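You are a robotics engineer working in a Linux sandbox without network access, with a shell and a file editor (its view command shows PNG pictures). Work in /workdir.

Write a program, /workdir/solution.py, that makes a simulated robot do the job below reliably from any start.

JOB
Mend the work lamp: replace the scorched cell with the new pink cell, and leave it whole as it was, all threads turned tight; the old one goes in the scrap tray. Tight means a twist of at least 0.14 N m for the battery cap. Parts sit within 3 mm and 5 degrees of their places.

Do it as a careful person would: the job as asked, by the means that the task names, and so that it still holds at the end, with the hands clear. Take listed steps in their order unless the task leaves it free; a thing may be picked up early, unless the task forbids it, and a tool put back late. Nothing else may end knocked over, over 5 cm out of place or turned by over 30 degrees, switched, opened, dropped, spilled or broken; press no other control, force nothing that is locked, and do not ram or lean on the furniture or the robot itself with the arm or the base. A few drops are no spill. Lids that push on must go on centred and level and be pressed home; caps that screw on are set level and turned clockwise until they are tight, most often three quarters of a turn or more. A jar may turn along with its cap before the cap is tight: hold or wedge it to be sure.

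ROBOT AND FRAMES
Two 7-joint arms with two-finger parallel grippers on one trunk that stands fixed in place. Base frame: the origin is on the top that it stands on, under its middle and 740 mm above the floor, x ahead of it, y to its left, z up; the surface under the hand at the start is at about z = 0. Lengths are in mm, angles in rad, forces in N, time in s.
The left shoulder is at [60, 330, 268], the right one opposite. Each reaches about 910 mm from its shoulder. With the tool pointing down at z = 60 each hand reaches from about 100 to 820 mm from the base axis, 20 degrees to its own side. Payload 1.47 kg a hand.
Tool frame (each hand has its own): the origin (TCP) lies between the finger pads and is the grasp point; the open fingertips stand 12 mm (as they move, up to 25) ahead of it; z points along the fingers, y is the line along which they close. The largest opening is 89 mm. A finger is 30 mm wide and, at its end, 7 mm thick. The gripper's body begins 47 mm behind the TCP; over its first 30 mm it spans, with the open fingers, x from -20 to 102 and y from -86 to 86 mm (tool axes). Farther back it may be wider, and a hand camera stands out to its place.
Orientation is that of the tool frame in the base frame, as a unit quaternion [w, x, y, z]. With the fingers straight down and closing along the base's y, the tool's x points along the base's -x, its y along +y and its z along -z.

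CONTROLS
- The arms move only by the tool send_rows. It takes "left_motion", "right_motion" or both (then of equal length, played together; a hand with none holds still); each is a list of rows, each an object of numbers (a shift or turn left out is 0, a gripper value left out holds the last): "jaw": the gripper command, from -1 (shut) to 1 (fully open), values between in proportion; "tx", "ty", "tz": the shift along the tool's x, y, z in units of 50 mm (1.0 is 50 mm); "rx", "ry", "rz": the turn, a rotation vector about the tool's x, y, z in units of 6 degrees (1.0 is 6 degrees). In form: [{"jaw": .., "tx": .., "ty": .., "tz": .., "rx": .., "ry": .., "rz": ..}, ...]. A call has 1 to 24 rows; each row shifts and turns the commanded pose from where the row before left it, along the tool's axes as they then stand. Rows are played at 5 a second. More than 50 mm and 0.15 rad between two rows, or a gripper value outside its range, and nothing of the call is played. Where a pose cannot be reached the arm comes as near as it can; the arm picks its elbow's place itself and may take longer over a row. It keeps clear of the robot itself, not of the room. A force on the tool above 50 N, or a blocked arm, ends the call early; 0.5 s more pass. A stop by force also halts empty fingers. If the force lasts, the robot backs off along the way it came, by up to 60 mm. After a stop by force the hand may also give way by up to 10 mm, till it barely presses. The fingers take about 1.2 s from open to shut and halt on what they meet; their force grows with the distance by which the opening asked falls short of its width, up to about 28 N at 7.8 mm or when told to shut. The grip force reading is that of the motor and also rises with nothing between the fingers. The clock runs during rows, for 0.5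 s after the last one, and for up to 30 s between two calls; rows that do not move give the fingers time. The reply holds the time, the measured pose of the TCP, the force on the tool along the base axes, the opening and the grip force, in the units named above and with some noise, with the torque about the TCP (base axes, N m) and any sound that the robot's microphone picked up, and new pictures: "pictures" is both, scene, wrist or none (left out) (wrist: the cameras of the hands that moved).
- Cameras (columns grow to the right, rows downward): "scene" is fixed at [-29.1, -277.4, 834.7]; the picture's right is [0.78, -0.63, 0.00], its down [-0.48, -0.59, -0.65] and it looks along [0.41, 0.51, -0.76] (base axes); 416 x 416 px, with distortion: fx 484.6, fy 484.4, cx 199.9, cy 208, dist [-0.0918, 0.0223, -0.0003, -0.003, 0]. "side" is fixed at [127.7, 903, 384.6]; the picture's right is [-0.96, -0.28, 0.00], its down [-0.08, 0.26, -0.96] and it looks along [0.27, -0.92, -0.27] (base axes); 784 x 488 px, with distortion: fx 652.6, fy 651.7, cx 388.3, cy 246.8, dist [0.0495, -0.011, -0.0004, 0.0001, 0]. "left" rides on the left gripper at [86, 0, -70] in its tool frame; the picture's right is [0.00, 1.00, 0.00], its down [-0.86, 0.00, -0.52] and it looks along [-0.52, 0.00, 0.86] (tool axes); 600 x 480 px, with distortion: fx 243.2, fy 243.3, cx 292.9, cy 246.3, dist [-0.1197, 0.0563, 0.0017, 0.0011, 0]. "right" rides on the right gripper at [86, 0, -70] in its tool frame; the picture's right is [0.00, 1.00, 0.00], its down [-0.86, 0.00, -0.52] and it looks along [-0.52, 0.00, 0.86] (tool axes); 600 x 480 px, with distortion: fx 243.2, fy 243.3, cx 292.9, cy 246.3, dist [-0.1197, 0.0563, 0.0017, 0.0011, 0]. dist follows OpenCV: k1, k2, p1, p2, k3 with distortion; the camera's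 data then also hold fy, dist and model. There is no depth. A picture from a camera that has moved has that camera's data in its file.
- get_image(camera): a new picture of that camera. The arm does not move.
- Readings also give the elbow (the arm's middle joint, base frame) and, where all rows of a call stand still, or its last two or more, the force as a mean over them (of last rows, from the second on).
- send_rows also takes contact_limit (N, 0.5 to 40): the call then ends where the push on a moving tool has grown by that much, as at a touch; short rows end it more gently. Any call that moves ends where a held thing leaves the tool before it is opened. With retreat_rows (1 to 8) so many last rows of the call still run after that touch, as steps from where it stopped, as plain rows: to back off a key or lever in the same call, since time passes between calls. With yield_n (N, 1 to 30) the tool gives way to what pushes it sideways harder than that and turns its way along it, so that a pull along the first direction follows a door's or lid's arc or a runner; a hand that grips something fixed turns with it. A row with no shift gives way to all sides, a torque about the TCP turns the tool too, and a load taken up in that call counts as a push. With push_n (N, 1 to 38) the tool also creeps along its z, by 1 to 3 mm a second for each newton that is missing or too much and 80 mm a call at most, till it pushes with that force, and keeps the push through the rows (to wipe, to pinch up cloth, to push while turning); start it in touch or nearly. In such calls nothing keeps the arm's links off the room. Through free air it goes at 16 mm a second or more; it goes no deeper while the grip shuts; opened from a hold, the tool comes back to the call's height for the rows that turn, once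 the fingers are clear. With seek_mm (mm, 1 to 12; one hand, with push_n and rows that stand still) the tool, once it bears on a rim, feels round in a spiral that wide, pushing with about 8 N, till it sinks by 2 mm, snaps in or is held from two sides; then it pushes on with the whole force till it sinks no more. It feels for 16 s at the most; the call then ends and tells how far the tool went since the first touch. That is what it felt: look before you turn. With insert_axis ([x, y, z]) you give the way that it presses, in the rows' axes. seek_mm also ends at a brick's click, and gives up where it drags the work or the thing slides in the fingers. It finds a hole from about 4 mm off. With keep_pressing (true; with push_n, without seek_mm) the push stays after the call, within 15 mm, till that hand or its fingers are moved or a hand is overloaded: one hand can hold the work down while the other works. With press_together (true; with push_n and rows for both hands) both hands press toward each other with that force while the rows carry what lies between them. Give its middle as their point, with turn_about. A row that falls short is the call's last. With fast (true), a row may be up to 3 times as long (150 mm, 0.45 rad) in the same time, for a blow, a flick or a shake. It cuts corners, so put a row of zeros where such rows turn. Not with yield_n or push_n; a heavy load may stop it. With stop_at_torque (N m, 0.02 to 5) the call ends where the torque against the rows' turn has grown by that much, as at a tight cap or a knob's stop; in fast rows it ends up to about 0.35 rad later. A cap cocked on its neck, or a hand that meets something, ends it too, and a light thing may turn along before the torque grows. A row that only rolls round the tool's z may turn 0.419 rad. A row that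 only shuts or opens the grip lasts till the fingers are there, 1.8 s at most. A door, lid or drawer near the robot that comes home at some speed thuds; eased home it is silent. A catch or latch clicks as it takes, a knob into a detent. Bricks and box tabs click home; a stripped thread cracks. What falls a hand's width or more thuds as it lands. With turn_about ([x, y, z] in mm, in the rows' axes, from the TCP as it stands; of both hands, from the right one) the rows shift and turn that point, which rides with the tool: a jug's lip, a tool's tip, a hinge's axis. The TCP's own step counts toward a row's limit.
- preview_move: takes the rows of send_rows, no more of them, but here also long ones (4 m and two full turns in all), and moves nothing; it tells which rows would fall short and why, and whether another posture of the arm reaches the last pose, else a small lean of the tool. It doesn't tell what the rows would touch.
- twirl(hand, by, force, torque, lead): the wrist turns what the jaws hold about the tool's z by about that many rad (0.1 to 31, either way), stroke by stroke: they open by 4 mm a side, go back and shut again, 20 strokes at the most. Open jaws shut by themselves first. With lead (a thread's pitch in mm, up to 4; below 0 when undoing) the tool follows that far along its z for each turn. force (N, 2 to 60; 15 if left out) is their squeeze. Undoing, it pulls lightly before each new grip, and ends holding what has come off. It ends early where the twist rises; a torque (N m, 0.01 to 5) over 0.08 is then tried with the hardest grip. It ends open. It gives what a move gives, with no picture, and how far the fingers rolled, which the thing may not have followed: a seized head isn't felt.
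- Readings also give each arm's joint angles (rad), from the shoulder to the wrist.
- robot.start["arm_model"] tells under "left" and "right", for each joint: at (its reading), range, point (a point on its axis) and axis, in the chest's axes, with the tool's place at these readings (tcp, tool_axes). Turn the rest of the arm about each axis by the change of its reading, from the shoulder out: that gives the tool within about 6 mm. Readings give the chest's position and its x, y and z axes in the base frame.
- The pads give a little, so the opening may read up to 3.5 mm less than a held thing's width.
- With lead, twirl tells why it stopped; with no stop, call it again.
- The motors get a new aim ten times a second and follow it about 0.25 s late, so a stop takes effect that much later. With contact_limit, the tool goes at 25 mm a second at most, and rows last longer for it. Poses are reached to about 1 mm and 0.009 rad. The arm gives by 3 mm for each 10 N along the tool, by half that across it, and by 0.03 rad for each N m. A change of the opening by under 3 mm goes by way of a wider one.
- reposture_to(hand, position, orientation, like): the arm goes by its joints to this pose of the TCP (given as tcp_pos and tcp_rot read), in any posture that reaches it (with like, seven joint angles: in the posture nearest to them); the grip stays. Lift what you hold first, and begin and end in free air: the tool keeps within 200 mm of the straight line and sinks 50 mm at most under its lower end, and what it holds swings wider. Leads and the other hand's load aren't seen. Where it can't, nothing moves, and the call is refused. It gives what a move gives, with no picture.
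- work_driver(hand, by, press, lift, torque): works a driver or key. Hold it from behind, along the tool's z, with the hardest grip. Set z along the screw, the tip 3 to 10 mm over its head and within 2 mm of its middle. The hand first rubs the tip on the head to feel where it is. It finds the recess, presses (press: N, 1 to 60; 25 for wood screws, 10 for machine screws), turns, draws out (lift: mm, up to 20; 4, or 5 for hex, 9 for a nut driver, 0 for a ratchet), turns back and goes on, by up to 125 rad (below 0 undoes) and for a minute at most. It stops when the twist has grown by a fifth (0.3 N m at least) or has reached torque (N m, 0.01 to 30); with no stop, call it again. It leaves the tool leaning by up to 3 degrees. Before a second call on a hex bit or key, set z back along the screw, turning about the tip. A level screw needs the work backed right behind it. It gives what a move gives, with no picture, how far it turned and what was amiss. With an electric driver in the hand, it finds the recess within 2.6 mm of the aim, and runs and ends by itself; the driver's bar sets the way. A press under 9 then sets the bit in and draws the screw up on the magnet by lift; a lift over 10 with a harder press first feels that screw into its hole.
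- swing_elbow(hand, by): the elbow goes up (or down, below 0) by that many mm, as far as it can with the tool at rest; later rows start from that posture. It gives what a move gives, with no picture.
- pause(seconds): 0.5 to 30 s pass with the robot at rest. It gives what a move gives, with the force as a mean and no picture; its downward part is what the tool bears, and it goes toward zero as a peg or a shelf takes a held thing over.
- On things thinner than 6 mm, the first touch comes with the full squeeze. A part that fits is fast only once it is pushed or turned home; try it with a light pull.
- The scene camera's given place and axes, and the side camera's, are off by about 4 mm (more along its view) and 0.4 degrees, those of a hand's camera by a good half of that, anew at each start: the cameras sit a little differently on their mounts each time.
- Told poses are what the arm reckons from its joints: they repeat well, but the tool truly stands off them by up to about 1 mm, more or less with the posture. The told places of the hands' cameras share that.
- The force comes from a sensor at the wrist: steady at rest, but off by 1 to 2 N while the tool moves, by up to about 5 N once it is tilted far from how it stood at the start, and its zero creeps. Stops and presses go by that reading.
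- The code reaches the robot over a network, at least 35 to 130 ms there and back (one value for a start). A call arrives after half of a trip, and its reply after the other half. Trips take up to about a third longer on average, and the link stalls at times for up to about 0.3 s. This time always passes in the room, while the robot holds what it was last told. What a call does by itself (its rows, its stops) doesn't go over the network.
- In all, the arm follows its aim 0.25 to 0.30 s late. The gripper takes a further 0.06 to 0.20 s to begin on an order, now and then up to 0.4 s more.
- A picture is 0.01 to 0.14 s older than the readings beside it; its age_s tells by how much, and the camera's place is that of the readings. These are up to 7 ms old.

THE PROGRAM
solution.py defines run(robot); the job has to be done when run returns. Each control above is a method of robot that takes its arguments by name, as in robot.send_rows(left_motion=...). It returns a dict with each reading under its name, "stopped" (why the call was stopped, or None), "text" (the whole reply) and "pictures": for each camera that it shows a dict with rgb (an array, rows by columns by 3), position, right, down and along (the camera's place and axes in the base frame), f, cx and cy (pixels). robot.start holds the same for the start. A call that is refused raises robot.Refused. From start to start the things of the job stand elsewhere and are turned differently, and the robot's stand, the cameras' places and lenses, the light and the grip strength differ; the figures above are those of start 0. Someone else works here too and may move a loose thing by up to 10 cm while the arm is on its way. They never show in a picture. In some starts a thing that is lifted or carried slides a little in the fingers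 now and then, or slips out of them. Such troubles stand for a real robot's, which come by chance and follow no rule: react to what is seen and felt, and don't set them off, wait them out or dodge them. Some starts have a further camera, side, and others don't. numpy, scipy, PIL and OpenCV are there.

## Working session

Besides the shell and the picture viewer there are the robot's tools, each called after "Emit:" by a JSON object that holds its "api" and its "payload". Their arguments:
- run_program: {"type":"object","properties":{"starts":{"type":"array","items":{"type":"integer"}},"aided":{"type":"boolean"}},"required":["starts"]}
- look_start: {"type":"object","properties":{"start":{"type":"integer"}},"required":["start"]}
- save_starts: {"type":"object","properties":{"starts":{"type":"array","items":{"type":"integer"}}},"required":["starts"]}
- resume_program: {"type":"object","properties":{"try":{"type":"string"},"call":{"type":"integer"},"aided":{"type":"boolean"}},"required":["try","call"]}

Start 0 reads:
time_s: 0.0
left_tcp_pos: [355.8, 296.4, 376.5]
left_tcp_rot: [0.0, 0.0, 1.0, 0.0]
left_contact_force: [0.0, 0.0, 0.0]
left_torque: [0.0, 0.0, 0.0]
left_gripper_width: 88.8
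left_grasp_force: 0.1
left_joint angles: [0.986, -0.744, -0.532, 2.126, -0.353, 1.679, -2.604]
left_elbow: [-9.1, 481.9, 513.9]
right_tcp_pos: [383.3, -81.0, 374.1]
right_tcp_rot: [0.001, 0.0, 1.0, 0.0]
right_contact_force: [0.0, 0.0, 0.0]
right_torque: [0.0, 0.0, 0.0]
right_gripper_width: 88.8
right_grasp_force: 0.0
right_joint angles: [0.754, -0.23, -0.084, 1.864, -0.021, 1.504, -2.466]
right_elbow: [51.9, -343.9, 565.0]
chest position: [0.0, 0.0, 268.2]
chest axes: [[1.0, 0.0004, 0.0], [-0.0004, 1.0, 0.0], [0.0, 0.0, 1.0]]
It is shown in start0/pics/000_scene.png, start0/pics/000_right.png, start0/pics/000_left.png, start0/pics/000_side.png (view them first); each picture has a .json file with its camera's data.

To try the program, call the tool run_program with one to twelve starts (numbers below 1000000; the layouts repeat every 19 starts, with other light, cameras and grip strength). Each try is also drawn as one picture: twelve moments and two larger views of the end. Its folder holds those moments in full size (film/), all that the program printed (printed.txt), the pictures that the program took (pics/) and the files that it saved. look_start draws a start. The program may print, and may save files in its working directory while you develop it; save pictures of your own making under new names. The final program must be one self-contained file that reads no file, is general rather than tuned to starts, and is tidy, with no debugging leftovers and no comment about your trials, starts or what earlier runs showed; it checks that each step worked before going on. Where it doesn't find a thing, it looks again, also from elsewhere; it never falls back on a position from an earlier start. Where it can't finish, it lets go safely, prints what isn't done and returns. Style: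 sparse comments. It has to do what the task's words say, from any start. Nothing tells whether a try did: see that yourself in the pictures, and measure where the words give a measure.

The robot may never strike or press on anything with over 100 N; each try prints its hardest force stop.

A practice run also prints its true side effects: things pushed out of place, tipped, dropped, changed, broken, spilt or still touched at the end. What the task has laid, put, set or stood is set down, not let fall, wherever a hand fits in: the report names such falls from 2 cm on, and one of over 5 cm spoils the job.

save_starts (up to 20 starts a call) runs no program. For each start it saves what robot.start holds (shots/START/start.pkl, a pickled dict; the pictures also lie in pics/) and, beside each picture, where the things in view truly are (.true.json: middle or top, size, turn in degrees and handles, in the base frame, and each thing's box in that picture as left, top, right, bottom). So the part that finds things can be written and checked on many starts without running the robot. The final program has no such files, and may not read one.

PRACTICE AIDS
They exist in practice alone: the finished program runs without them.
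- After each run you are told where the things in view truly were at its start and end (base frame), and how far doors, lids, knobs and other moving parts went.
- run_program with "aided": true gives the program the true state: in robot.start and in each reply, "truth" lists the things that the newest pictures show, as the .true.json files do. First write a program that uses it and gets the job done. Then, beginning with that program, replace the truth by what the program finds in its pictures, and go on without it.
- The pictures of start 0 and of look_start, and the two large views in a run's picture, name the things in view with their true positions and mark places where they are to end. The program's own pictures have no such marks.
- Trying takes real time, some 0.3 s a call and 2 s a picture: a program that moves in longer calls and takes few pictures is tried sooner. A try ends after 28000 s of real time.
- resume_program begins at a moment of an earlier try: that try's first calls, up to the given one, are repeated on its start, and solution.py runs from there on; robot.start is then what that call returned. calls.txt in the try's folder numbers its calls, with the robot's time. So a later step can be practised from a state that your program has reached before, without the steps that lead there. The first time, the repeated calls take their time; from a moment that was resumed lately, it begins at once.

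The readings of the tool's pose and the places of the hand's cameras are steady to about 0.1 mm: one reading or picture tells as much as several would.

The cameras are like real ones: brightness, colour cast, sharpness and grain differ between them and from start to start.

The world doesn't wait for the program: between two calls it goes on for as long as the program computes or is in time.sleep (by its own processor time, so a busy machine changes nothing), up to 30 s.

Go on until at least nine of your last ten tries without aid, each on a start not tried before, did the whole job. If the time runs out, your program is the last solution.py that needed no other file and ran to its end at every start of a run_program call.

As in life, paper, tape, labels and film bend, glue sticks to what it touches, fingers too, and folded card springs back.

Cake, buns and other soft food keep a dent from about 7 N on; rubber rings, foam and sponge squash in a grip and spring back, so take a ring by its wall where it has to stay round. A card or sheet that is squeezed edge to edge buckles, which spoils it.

```bash
cd /workdir; ls -laR . | head -50; cat start0/pics/*.json; nproc; free -g
```

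```text
.:
total 16
drwxr-xr-x  4 agent agent 4096 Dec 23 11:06 .
drwxr-xr-x 22 root  root  4096 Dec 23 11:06 ..
drwxr-xr-x  2 agent agent 4096 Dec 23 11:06 pics
drwxr-xr-x  3 agent agent 4096 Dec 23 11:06 start0

./pics:
total 8
drwxr-xr-x 2 agent agent 4096 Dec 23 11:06 .
drwxr-xr-x 4 agent agent 4096 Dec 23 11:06 ..

./start0:
total 12
drwxr-xr-x 3 agent agent 4096 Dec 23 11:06 .
drwxr-xr-x 4 agent agent 4096 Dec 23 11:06 ..
drwxr-xr-x 2 agent agent 4096 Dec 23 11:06 pics

./start0/pics:
total 1564
drwxr-xr-x 2 agent agent   4096 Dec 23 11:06 .
drwxr-xr-x 3 agent agent   4096 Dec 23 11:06 ..
-rw-r--r-- 1 agent agent    269 Jan  1  1970 000_left.json
-rw-r--r-- 1 agent agent 394209 Jan  1  1970 000_left.png
-rw-r--r-- 1 agent agent    263 Jan  1  1970 000_right.json
-rw-r--r-- 1 agent agent 376168 Jan  1  1970 000_right.png
-rw-r--r-- 1 agent agent    273 Jan  1  1970 000_scene.json
-rw-r--r-- 1 agent agent 284242 Jan  1  1970 000_scene.png
-rw-r--r-- 1 agent agent    274 Jan  1  1970 000_side.json
-rw-r--r-- 1 agent agent 514303 Jan  1  1970 000_side.png
{"position": [269.8, 296.4, 446.4], "right": [-0.0012, 1.0, 0.0004], "down": [0.8563, 0.0008, 0.5165], "along": [0.5165, 0.001, -0.8563], "f": 243.2, "cx": 292.9, "cy": 246.3, "fy": 243.3, "dist": [-0.1197, 0.0563, 0.0017, 0.0011, 0], "model": "radial", "age_s": 0.016}{"position": [297.6, -81.1, 445.0], "right": [-0.0002, 1.0, -0.0], "down": [0.8547, 0.0002, 0.519], "along": [0.519, 0.0, -0.8547], "f": 243.2, "cx": 292.9, "cy": 246.3, "fy": 243.3, "dist": [-0.1197, 0.0563, 0.0017, 0.0011, 0], "model": "radial", "age_s": 0.036}{"position": [-29.1, -277.4, 834.7], "right": [0.7757, -0.6311, 0.0], "down": [-0.4784, -0.588, -0.6522], "along": [0.4116, 0.5059, -0.758], "f": 484.6, "cx": 199.9, "cy": 208.0, "fy": 484.4, "dist":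 [-0.0918, 0.0223, -0.0003, -0.003, 0], "model": "radial", "age_s": 0.017}{"position": [127.7, 903.0, 384.6], "right": [-0.9595, -0.2816, 0.0], "down": [-0.0752, 0.2561, -0.9637], "along": [0.2714, -0.9247, -0.2669], "f": 652.6, "cx": 388.3, "cy": 246.8, "fy": 651.7, "dist": [0.0495, -0.011, -0.0004, 0.0001, 0], "model": "radial", "age_s": 0.032}2
               total        used        free      shared  buff/cache   available
Mem:               3           0           3           0           0           3
Swap:              0           0           0
```

View /workdir/start0/pics/000_scene.png

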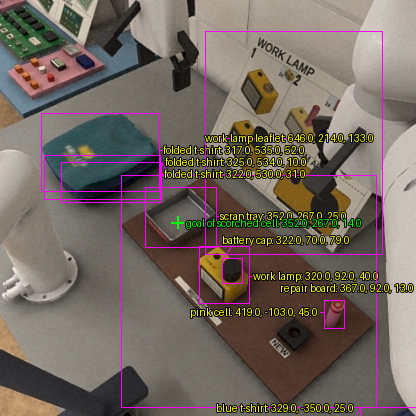

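View /workdir/start0/pics/000_right.png

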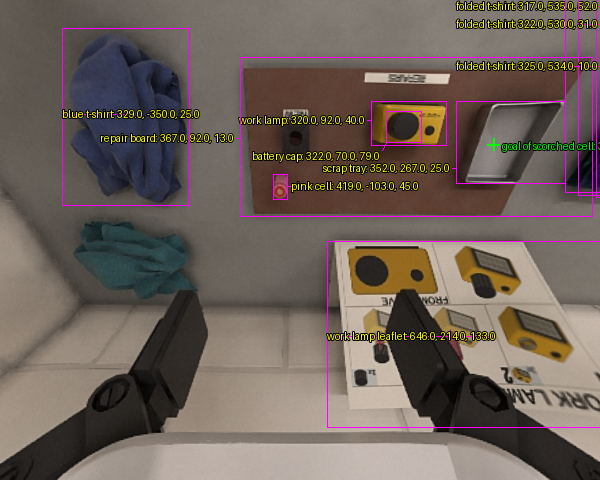

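View /workdir/start0/pics/000_left.png

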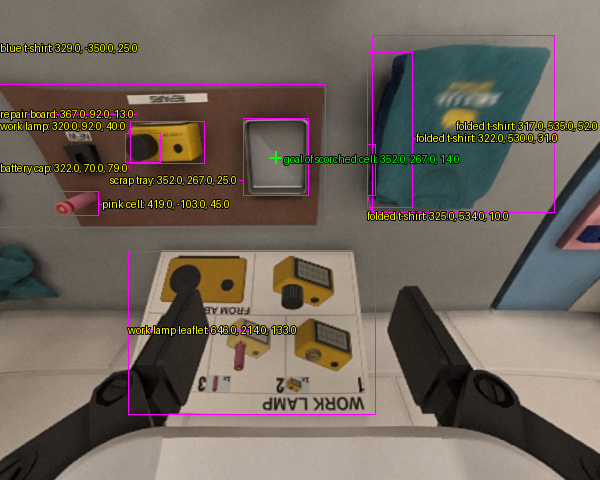

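View /workdir/start0/pics/000_side.png

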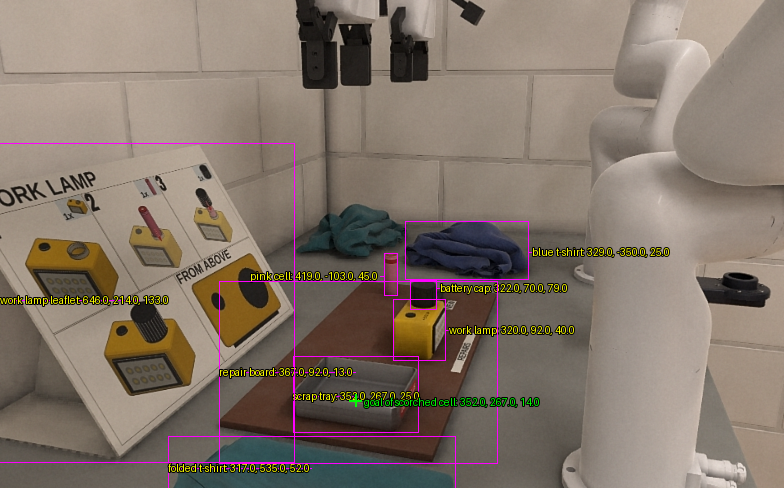

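Emit:
{"api": "save_starts", "payload": {"starts": [0,1,2,3,4,5,6,7,8,9,10,11,12,13,14,15,16,17,18]}}

```text
shots/0: start.pkl, pics/000_scene.true.json, pics/000_right.true.json, pics/000_left.true.json, pics/000_side.true.json
shots/1: start.pkl, pics/000_scene.true.json, pics/000_right.true.json, pics/000_left.true.json, pics/000_side.true.json
shots/2: start.pkl, pics/000_scene.true.json, pics/000_right.true.json, pics/000_left.true.json, pics/000_side.true.json
shots/3: start.pkl, pics/000_scene.true.json, pics/000_right.true.json, pics/000_left.true.json, pics/000_side.true.json
shots/4: start.pkl, pics/000_scene.true.json, pics/000_right.true.json, pics/000_left.true.json, pics/000_side.true.json
shots/5: start.pkl, pics/000_scene.true.json, pics/000_right.true.json, pics/000_left.true.json, pics/000_side.true.json
shots/6: start.pkl, pics/000_scene.true.json, pics/000_right.true.json, pics/000_left.true.json, pics/000_side.true.json
shots/7: start.pkl, pics/000_scene.true.json, pics/000_right.true.json, pics/000_left.true.json, pics/000_side.true.json
shots/8: start.pkl, pics/000_scene.true.json, pics/000_right.true.json, pics/000_left.true.json, pics/000_side.true.json
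shots/9: start.pkl, pics/000_scene.true.json, pics/000_right.true.json, pics/000_left.true.json, pics/000_side.true.json
shots/10: start.pkl, pics/000_scene.true.json, pics/000_right.true.json, pics/000_left.true.json, pics/000_side.true.json
shots/11: start.pkl, pics/000_scene.true.json, pics/000_right.true.json, pics/000_left.true.json, pics/000_side.true.json
shots/12: start.pkl, pics/000_scene.true.json, pics/000_right.true.json, pics/000_left.true.json, pics/000_side.true.json
shots/13: start.pkl, pics/000_scene.true.json, pics/000_right.true.json, pics/000_left.true.json, pics/000_side.true.json
shots/14: start.pkl, pics/000_scene.true.json, pics/000_right.true.json, pics/000_left.true.json, pics/000_side.true.json
shots/15: start.pkl, pics/000_scene.true.json, pics/000_right.true.json, pics/000_left.true.json, pics/000_side.true.json
shots/16: start.pkl, pics/000_scene.true.json, pics/000_right.true.json, pics/000_left.true.json, pics/000_side.true.json
shots/17: start.pkl, pics/000_scene.true.json, pics/000_right.true.json, pics/000_left.true.json, pics/000_side.true.json
shots/18: start.pkl, pics/000_scene.true.json, pics/000_right.true.json, pics/000_left.true.json, pics/000_side.true.json
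```

```bash
cd /workdir; ls -R shots/0; cat shots/0/pics/000_scene.true.json; echo; python3 -c "
import pickle
d=pickle.load(open('shots/0/start.pkl','rb'))
for k,v in d.items():
    if k=='pictures':
        for c,p in v.items(): print(c,{a:(b if a!='rgb' else b.shape) for a,b in p.items()})
    else: print(k,v)
"; python3 -V; pip list 2>/dev/null
```

```text
shots/0:
pics
start.pkl

shots/0/pics:
000_left.json
000_left.png
000_left.true.json
000_right.json
000_right.png
000_right.true.json
000_scene.json
000_scene.png
000_scene.true.json
000_side.json
000_side.png
000_side.true.json
{"time_s": 0.0, "things": [{"name": "pink cell", "centre": [419.0, -103.0, 45.0], "size": [21.0, 21.0, 70.0], "yaw": 105.0, "tilt": 0, "foot_top_z": [10.0, 80.0], "box": [324, 300, 344, 328]}, {"name": "battery cap", "centre": [322.0, 70.0, 79.0], "size": [35.0, 35.0, 29.0], "yaw": -90.0, "tilt": 0, "foot_top_z": [64.0, 93.0], "box": [222, 258, 242, 283]}, {"name": "scrap tin", "top": [352.0, 267.0, 14.0], "size": [94.0, 114.0], "yaw": -90.0}, {"name": "scrap tray", "centre": [352.0, 267.0, 25.0], "size": [100.0, 120.0, 30.0], "yaw": -90.0, "tilt": 0, "foot_top_z": [10.0, 40.0], "box": [145, 187, 216, 247]}, {"name": "work lamp", "centre": [320.0, 92.0, 40.0], "size": [90.0, 55.0, 60.0], "yaw": -90.0, "tilt": 0, "foot_top_z": [10.0, 70.0], "box": [199, 246, 249, 303]}, {"name": "folded t-shirt", "centre": [317.0, 535.0, 52.0], "size": [215.0, 244.0, 21.0], "yaw": -90.0, "tilt": 0, "foot_top_z": [41.0, 62.0], "box": [41, 113, 159, 191]}, {"name": "repair board", "centre": [367.0, 92.0, 13.0], "size": [500.0, 240.0, 26.0], "yaw": -90.0, "tilt": 0, "foot_top_z": [0.0, 26.0], "box": [121, 175, 376, 407]}, {"name": "work lamp leaflet", "centre": [646.0, 214.0, 133.0], "size": [420.0, 193.0, 265.0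], "yaw": -90.0, "tilt": 0, "foot_top_z": [0.0, 265.0], "box": [205, 31, 382, 254]}, {"name": "folded t-shirt", "centre": [322.0, 530.0, 31.0], "size": [215.0, 244.0, 21.0], "yaw": -89.0, "tilt": 0, "foot_top_z": [19.0, 43.0], "box": [44, 155, 160, 199]}, {"name": "folded t-shirt", "centre": [325.0, 534.0, 10.0], "size": [215.0, 244.0, 21.0], "yaw": -91.0, "tilt": 0, "foot_top_z": [-2.0, 22.0], "box": [61, 162, 161, 202]}, {"name": "blue t-shirt", "centre": [329.0, -350.0, 25.0], "corners": [[218.0, -362.0, 16.0], [435.0, -456.0, 4.0], [454.0, -328.0, 17.0], [249.0, -261.0, 12.0]], "top_z": 84.0, "own_corners": [[328.0, -265.0, 2.0], [296.0, -349.0, 14.0], [429.0, -328.0, 1.0], [255.0, -335.0, 1.0]], "lies_open": 0.19, "neck": [416.0, -417.0, 3.0], "box": [360, 407, 419, 429]}]}
stopped None
text time_s: 0.0
left_tcp_pos: [355.8, 296.4, 376.5]
left_tcp_rot: [0.0, 0.0, 1.0, 0.0]
left_contact_force: [0.0, 0.0, 0.0]
left_torque: [0.0, 0.0, 0.0]
left_gripper_width: 88.8
left_grasp_force: 0.1
left_joint angles: [0.986, -0.744, -0.532, 2.126, -0.353, 1.679, -2.604]
left_elbow: [-9.1, 481.9, 513.9]
right_tcp_pos: [383.3, -81.0, 374.1]
right_tcp_rot: [0.001, 0.0, 1.0, 0.0]
right_contact_force: [0.0, 0.0, 0.0]
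right_torque: [0.0, 0.0, 0.0]
right_gripper_width: 88.8
right_grasp_force: 0.0
right_joint angles: [0.754, -0.23, -0.084, 1.864, -0.021, 1.504, -2.466]
right_elbow: [51.9, -343.9, 565.0]
chest position: [0.0, 0.0, 268.2]
chest axes: [[1.0, 0.0004, 0.0], [-0.0004, 1.0, 0.0], [0.0, 0.0, 1.0]]
time_s 0.0
left_tcp_pos [355.8, 296.4, 376.5]
left_tcp_rot [0.0, 0.0, 1.0, 0.0]
left_contact_force [0.0, 0.0, 0.0]
left_torque [0.0, 0.0, 0.0]
left_gripper_width 88.8
left_grasp_force 0.1
left_joint angles [0.986, -0.744, -0.532, 2.126, -0.353, 1.679, -2.604]
left_elbow [-9.1, 481.9, 513.9]
right_tcp_pos [383.3, -81.0, 374.1]
right_tcp_rot [0.001, 0.0, 1.0, 0.0]
right_contact_force [0.0, 0.0, 0.0]
right_torque [0.0, 0.0, 0.0]
right_gripper_width 88.8
right_grasp_force 0.0
right_joint angles [0.754, -0.23, -0.084, 1.864, -0.021, 1.504, -2.466]
right_elbow [51.9, -343.9, 565.0]
chest position [0.0, 0.0, 268.2]
chest axes [[1.0, 0.0004, 0.0], [-0.0004, 1.0, 0.0], [0.0, 0.0, 1.0]]
scene {'position': array([ -29.1, -277.4,  834.7]), 'right': array([ 0.7757, -0.6311,  0.    ]), 'down': array([-0.4784, -0.588 , -0.6522]), 'along': array([ 0.4116,  0.5059, -0.758 ]), 'f': 484.6, 'cx': 199.9, 'cy': 208.0, 'fy': 484.4, 'dist': array([-0.0918,  0.0223, -0.0003, -0.003 ,  0.    ]), 'model': 'radial', 'age_s': 0.017, 'rgb': (416, 416, 3)}
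right {'position': array([297.6, -81.1, 445. ]), 'right': array([-2.e-04,  1.e+00, -0.e+00]), 'down': array([8.547e-01, 2.000e-04, 5.190e-01]), 'along': array([ 0.519 ,  0.    , -0.8547]), 'f': 243.2, 'cx': 292.9, 'cy': 246.3, 'fy': 243.3, 'dist': array([-0.1197,  0.0563,  0.0017,  0.0011,  0.    ]), 'model': 'radial', 'age_s': 0.036, 'rgb': (480, 600, 3)}
left {'position': array([269.8, 296.4, 446.4]), 'right': array([-1.2e-03,  1.0e+00,  4.0e-04]), 'down': array([8.563e-01, 8.000e-04, 5.165e-01]), 'along': array([ 0.5165,  0.001 , -0.8563]), 'f': 243.2, 'cx': 292.9, 'cy': 246.3, 'fy': 243.3, 'dist': array([-0.1197,  0.0563,  0.0017,  0.0011,  0.    ]), 'model': 'radial', 'age_s': 0.016, 'rgb': (480, 600, 3)}
side {'position': array([127.7, 903. , 384.6]), 'right': array([-0.9595, -0.2816,  0.    ]), 'down': array([-0.0752,  0.2561, -0.9637]), 'along': array([ 0.2714, -0.9247, -0.2669]), 'f': 652.6, 'cx': 388.3, 'cy': 246.8, 'fy': 651.7, 'dist': array([ 0.0495, -0.011 , -0.0004,  0.0001,  0.    ]), 'model': 'radial', 'age_s': 0.032, 'rgb': (488, 784, 3)}
arm_model {'left': {'at': [0.98576, -0.74403, -0.5318, 2.12651, -0.35273, 1.67901, -2.60386], 'range': [[-3.05433, 3.05433], [-2.02458, 2.05949], [-3.05433, 3.05433], [-0.05236, 3.15905], [-3.05433, 3.05433], [-1.65806, 3.10669], [-3.05433, 3.05433]], 'point': [[60.0, 330.0, 0.0], [60.0, 330.0, 0.0], [-49.6, 495.4, 215.6], [-9.0, 482.4, 246.3], [290.5, 335.0, 355.5], [290.5, 335.0, 355.5], [355.7, 296.1, 258.4]], 'axis': [[0.0, 0.0, -1.0], [0.8337, 0.5522, 0.0], [0.374, -0.5646, -0.7358], [0.5125, 0.787, -0.3435], [-0.854, 0.5091, -0.1077], [0.512, 0.859, 0.0], [0.0003, -0.0002, 1.0]], 'slides': [False, False, False, False, False, False, False], 'tcp': [355.7, 296.2, 108.6], 'tool_axes': [[-1.0, -0.0002, 0.0003], [-0.0002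, 1.0, 0.0002], [-0.0003, 0.0002, -1.0]]}, 'right': {'at': [0.75433, -0.22969, -0.08325, 1.86366, -0.02077, 1.50517, -2.46615], 'range': [[-3.05433, 3.05433], [-2.02458, 2.05949], [-3.05433, 3.05433], [-0.05236, 3.15905], [-3.05433, 3.05433], [-1.65806, 3.10669], [-3.05433, 3.05433]], 'point': [[60.0, -330.0, 0.0], [60.0, -330.0, 0.0], [11.4, -375.7, 285.3], [51.5, -344.0, 297.3], [323.3, -128.6, 352.7], [323.3, -128.6, 352.7], [382.8, -81.1, 255.8]], 'axis': [[0.0, 0.0, 1.0], [-0.6849, 0.7287, 0.0], [-0.1659, -0.1559, 0.9737], [-0.6234, 0.7816, 0.0189], [0.7794, 0.6232, -0.0639], [-0.6246, 0.781, -0.0018], [0.0024, -0.0003, -1.0]], 'slides': [False, False, False, False, False, False, False], 'tcp': [383.2, -81.2, 106.0], 'tool_axes': [[-1.0, 0.0008, -0.0024], [0.0008, 1.0, -0.0003], [0.0024, -0.0003, -1.0]]}}
Python 3.13.15
```

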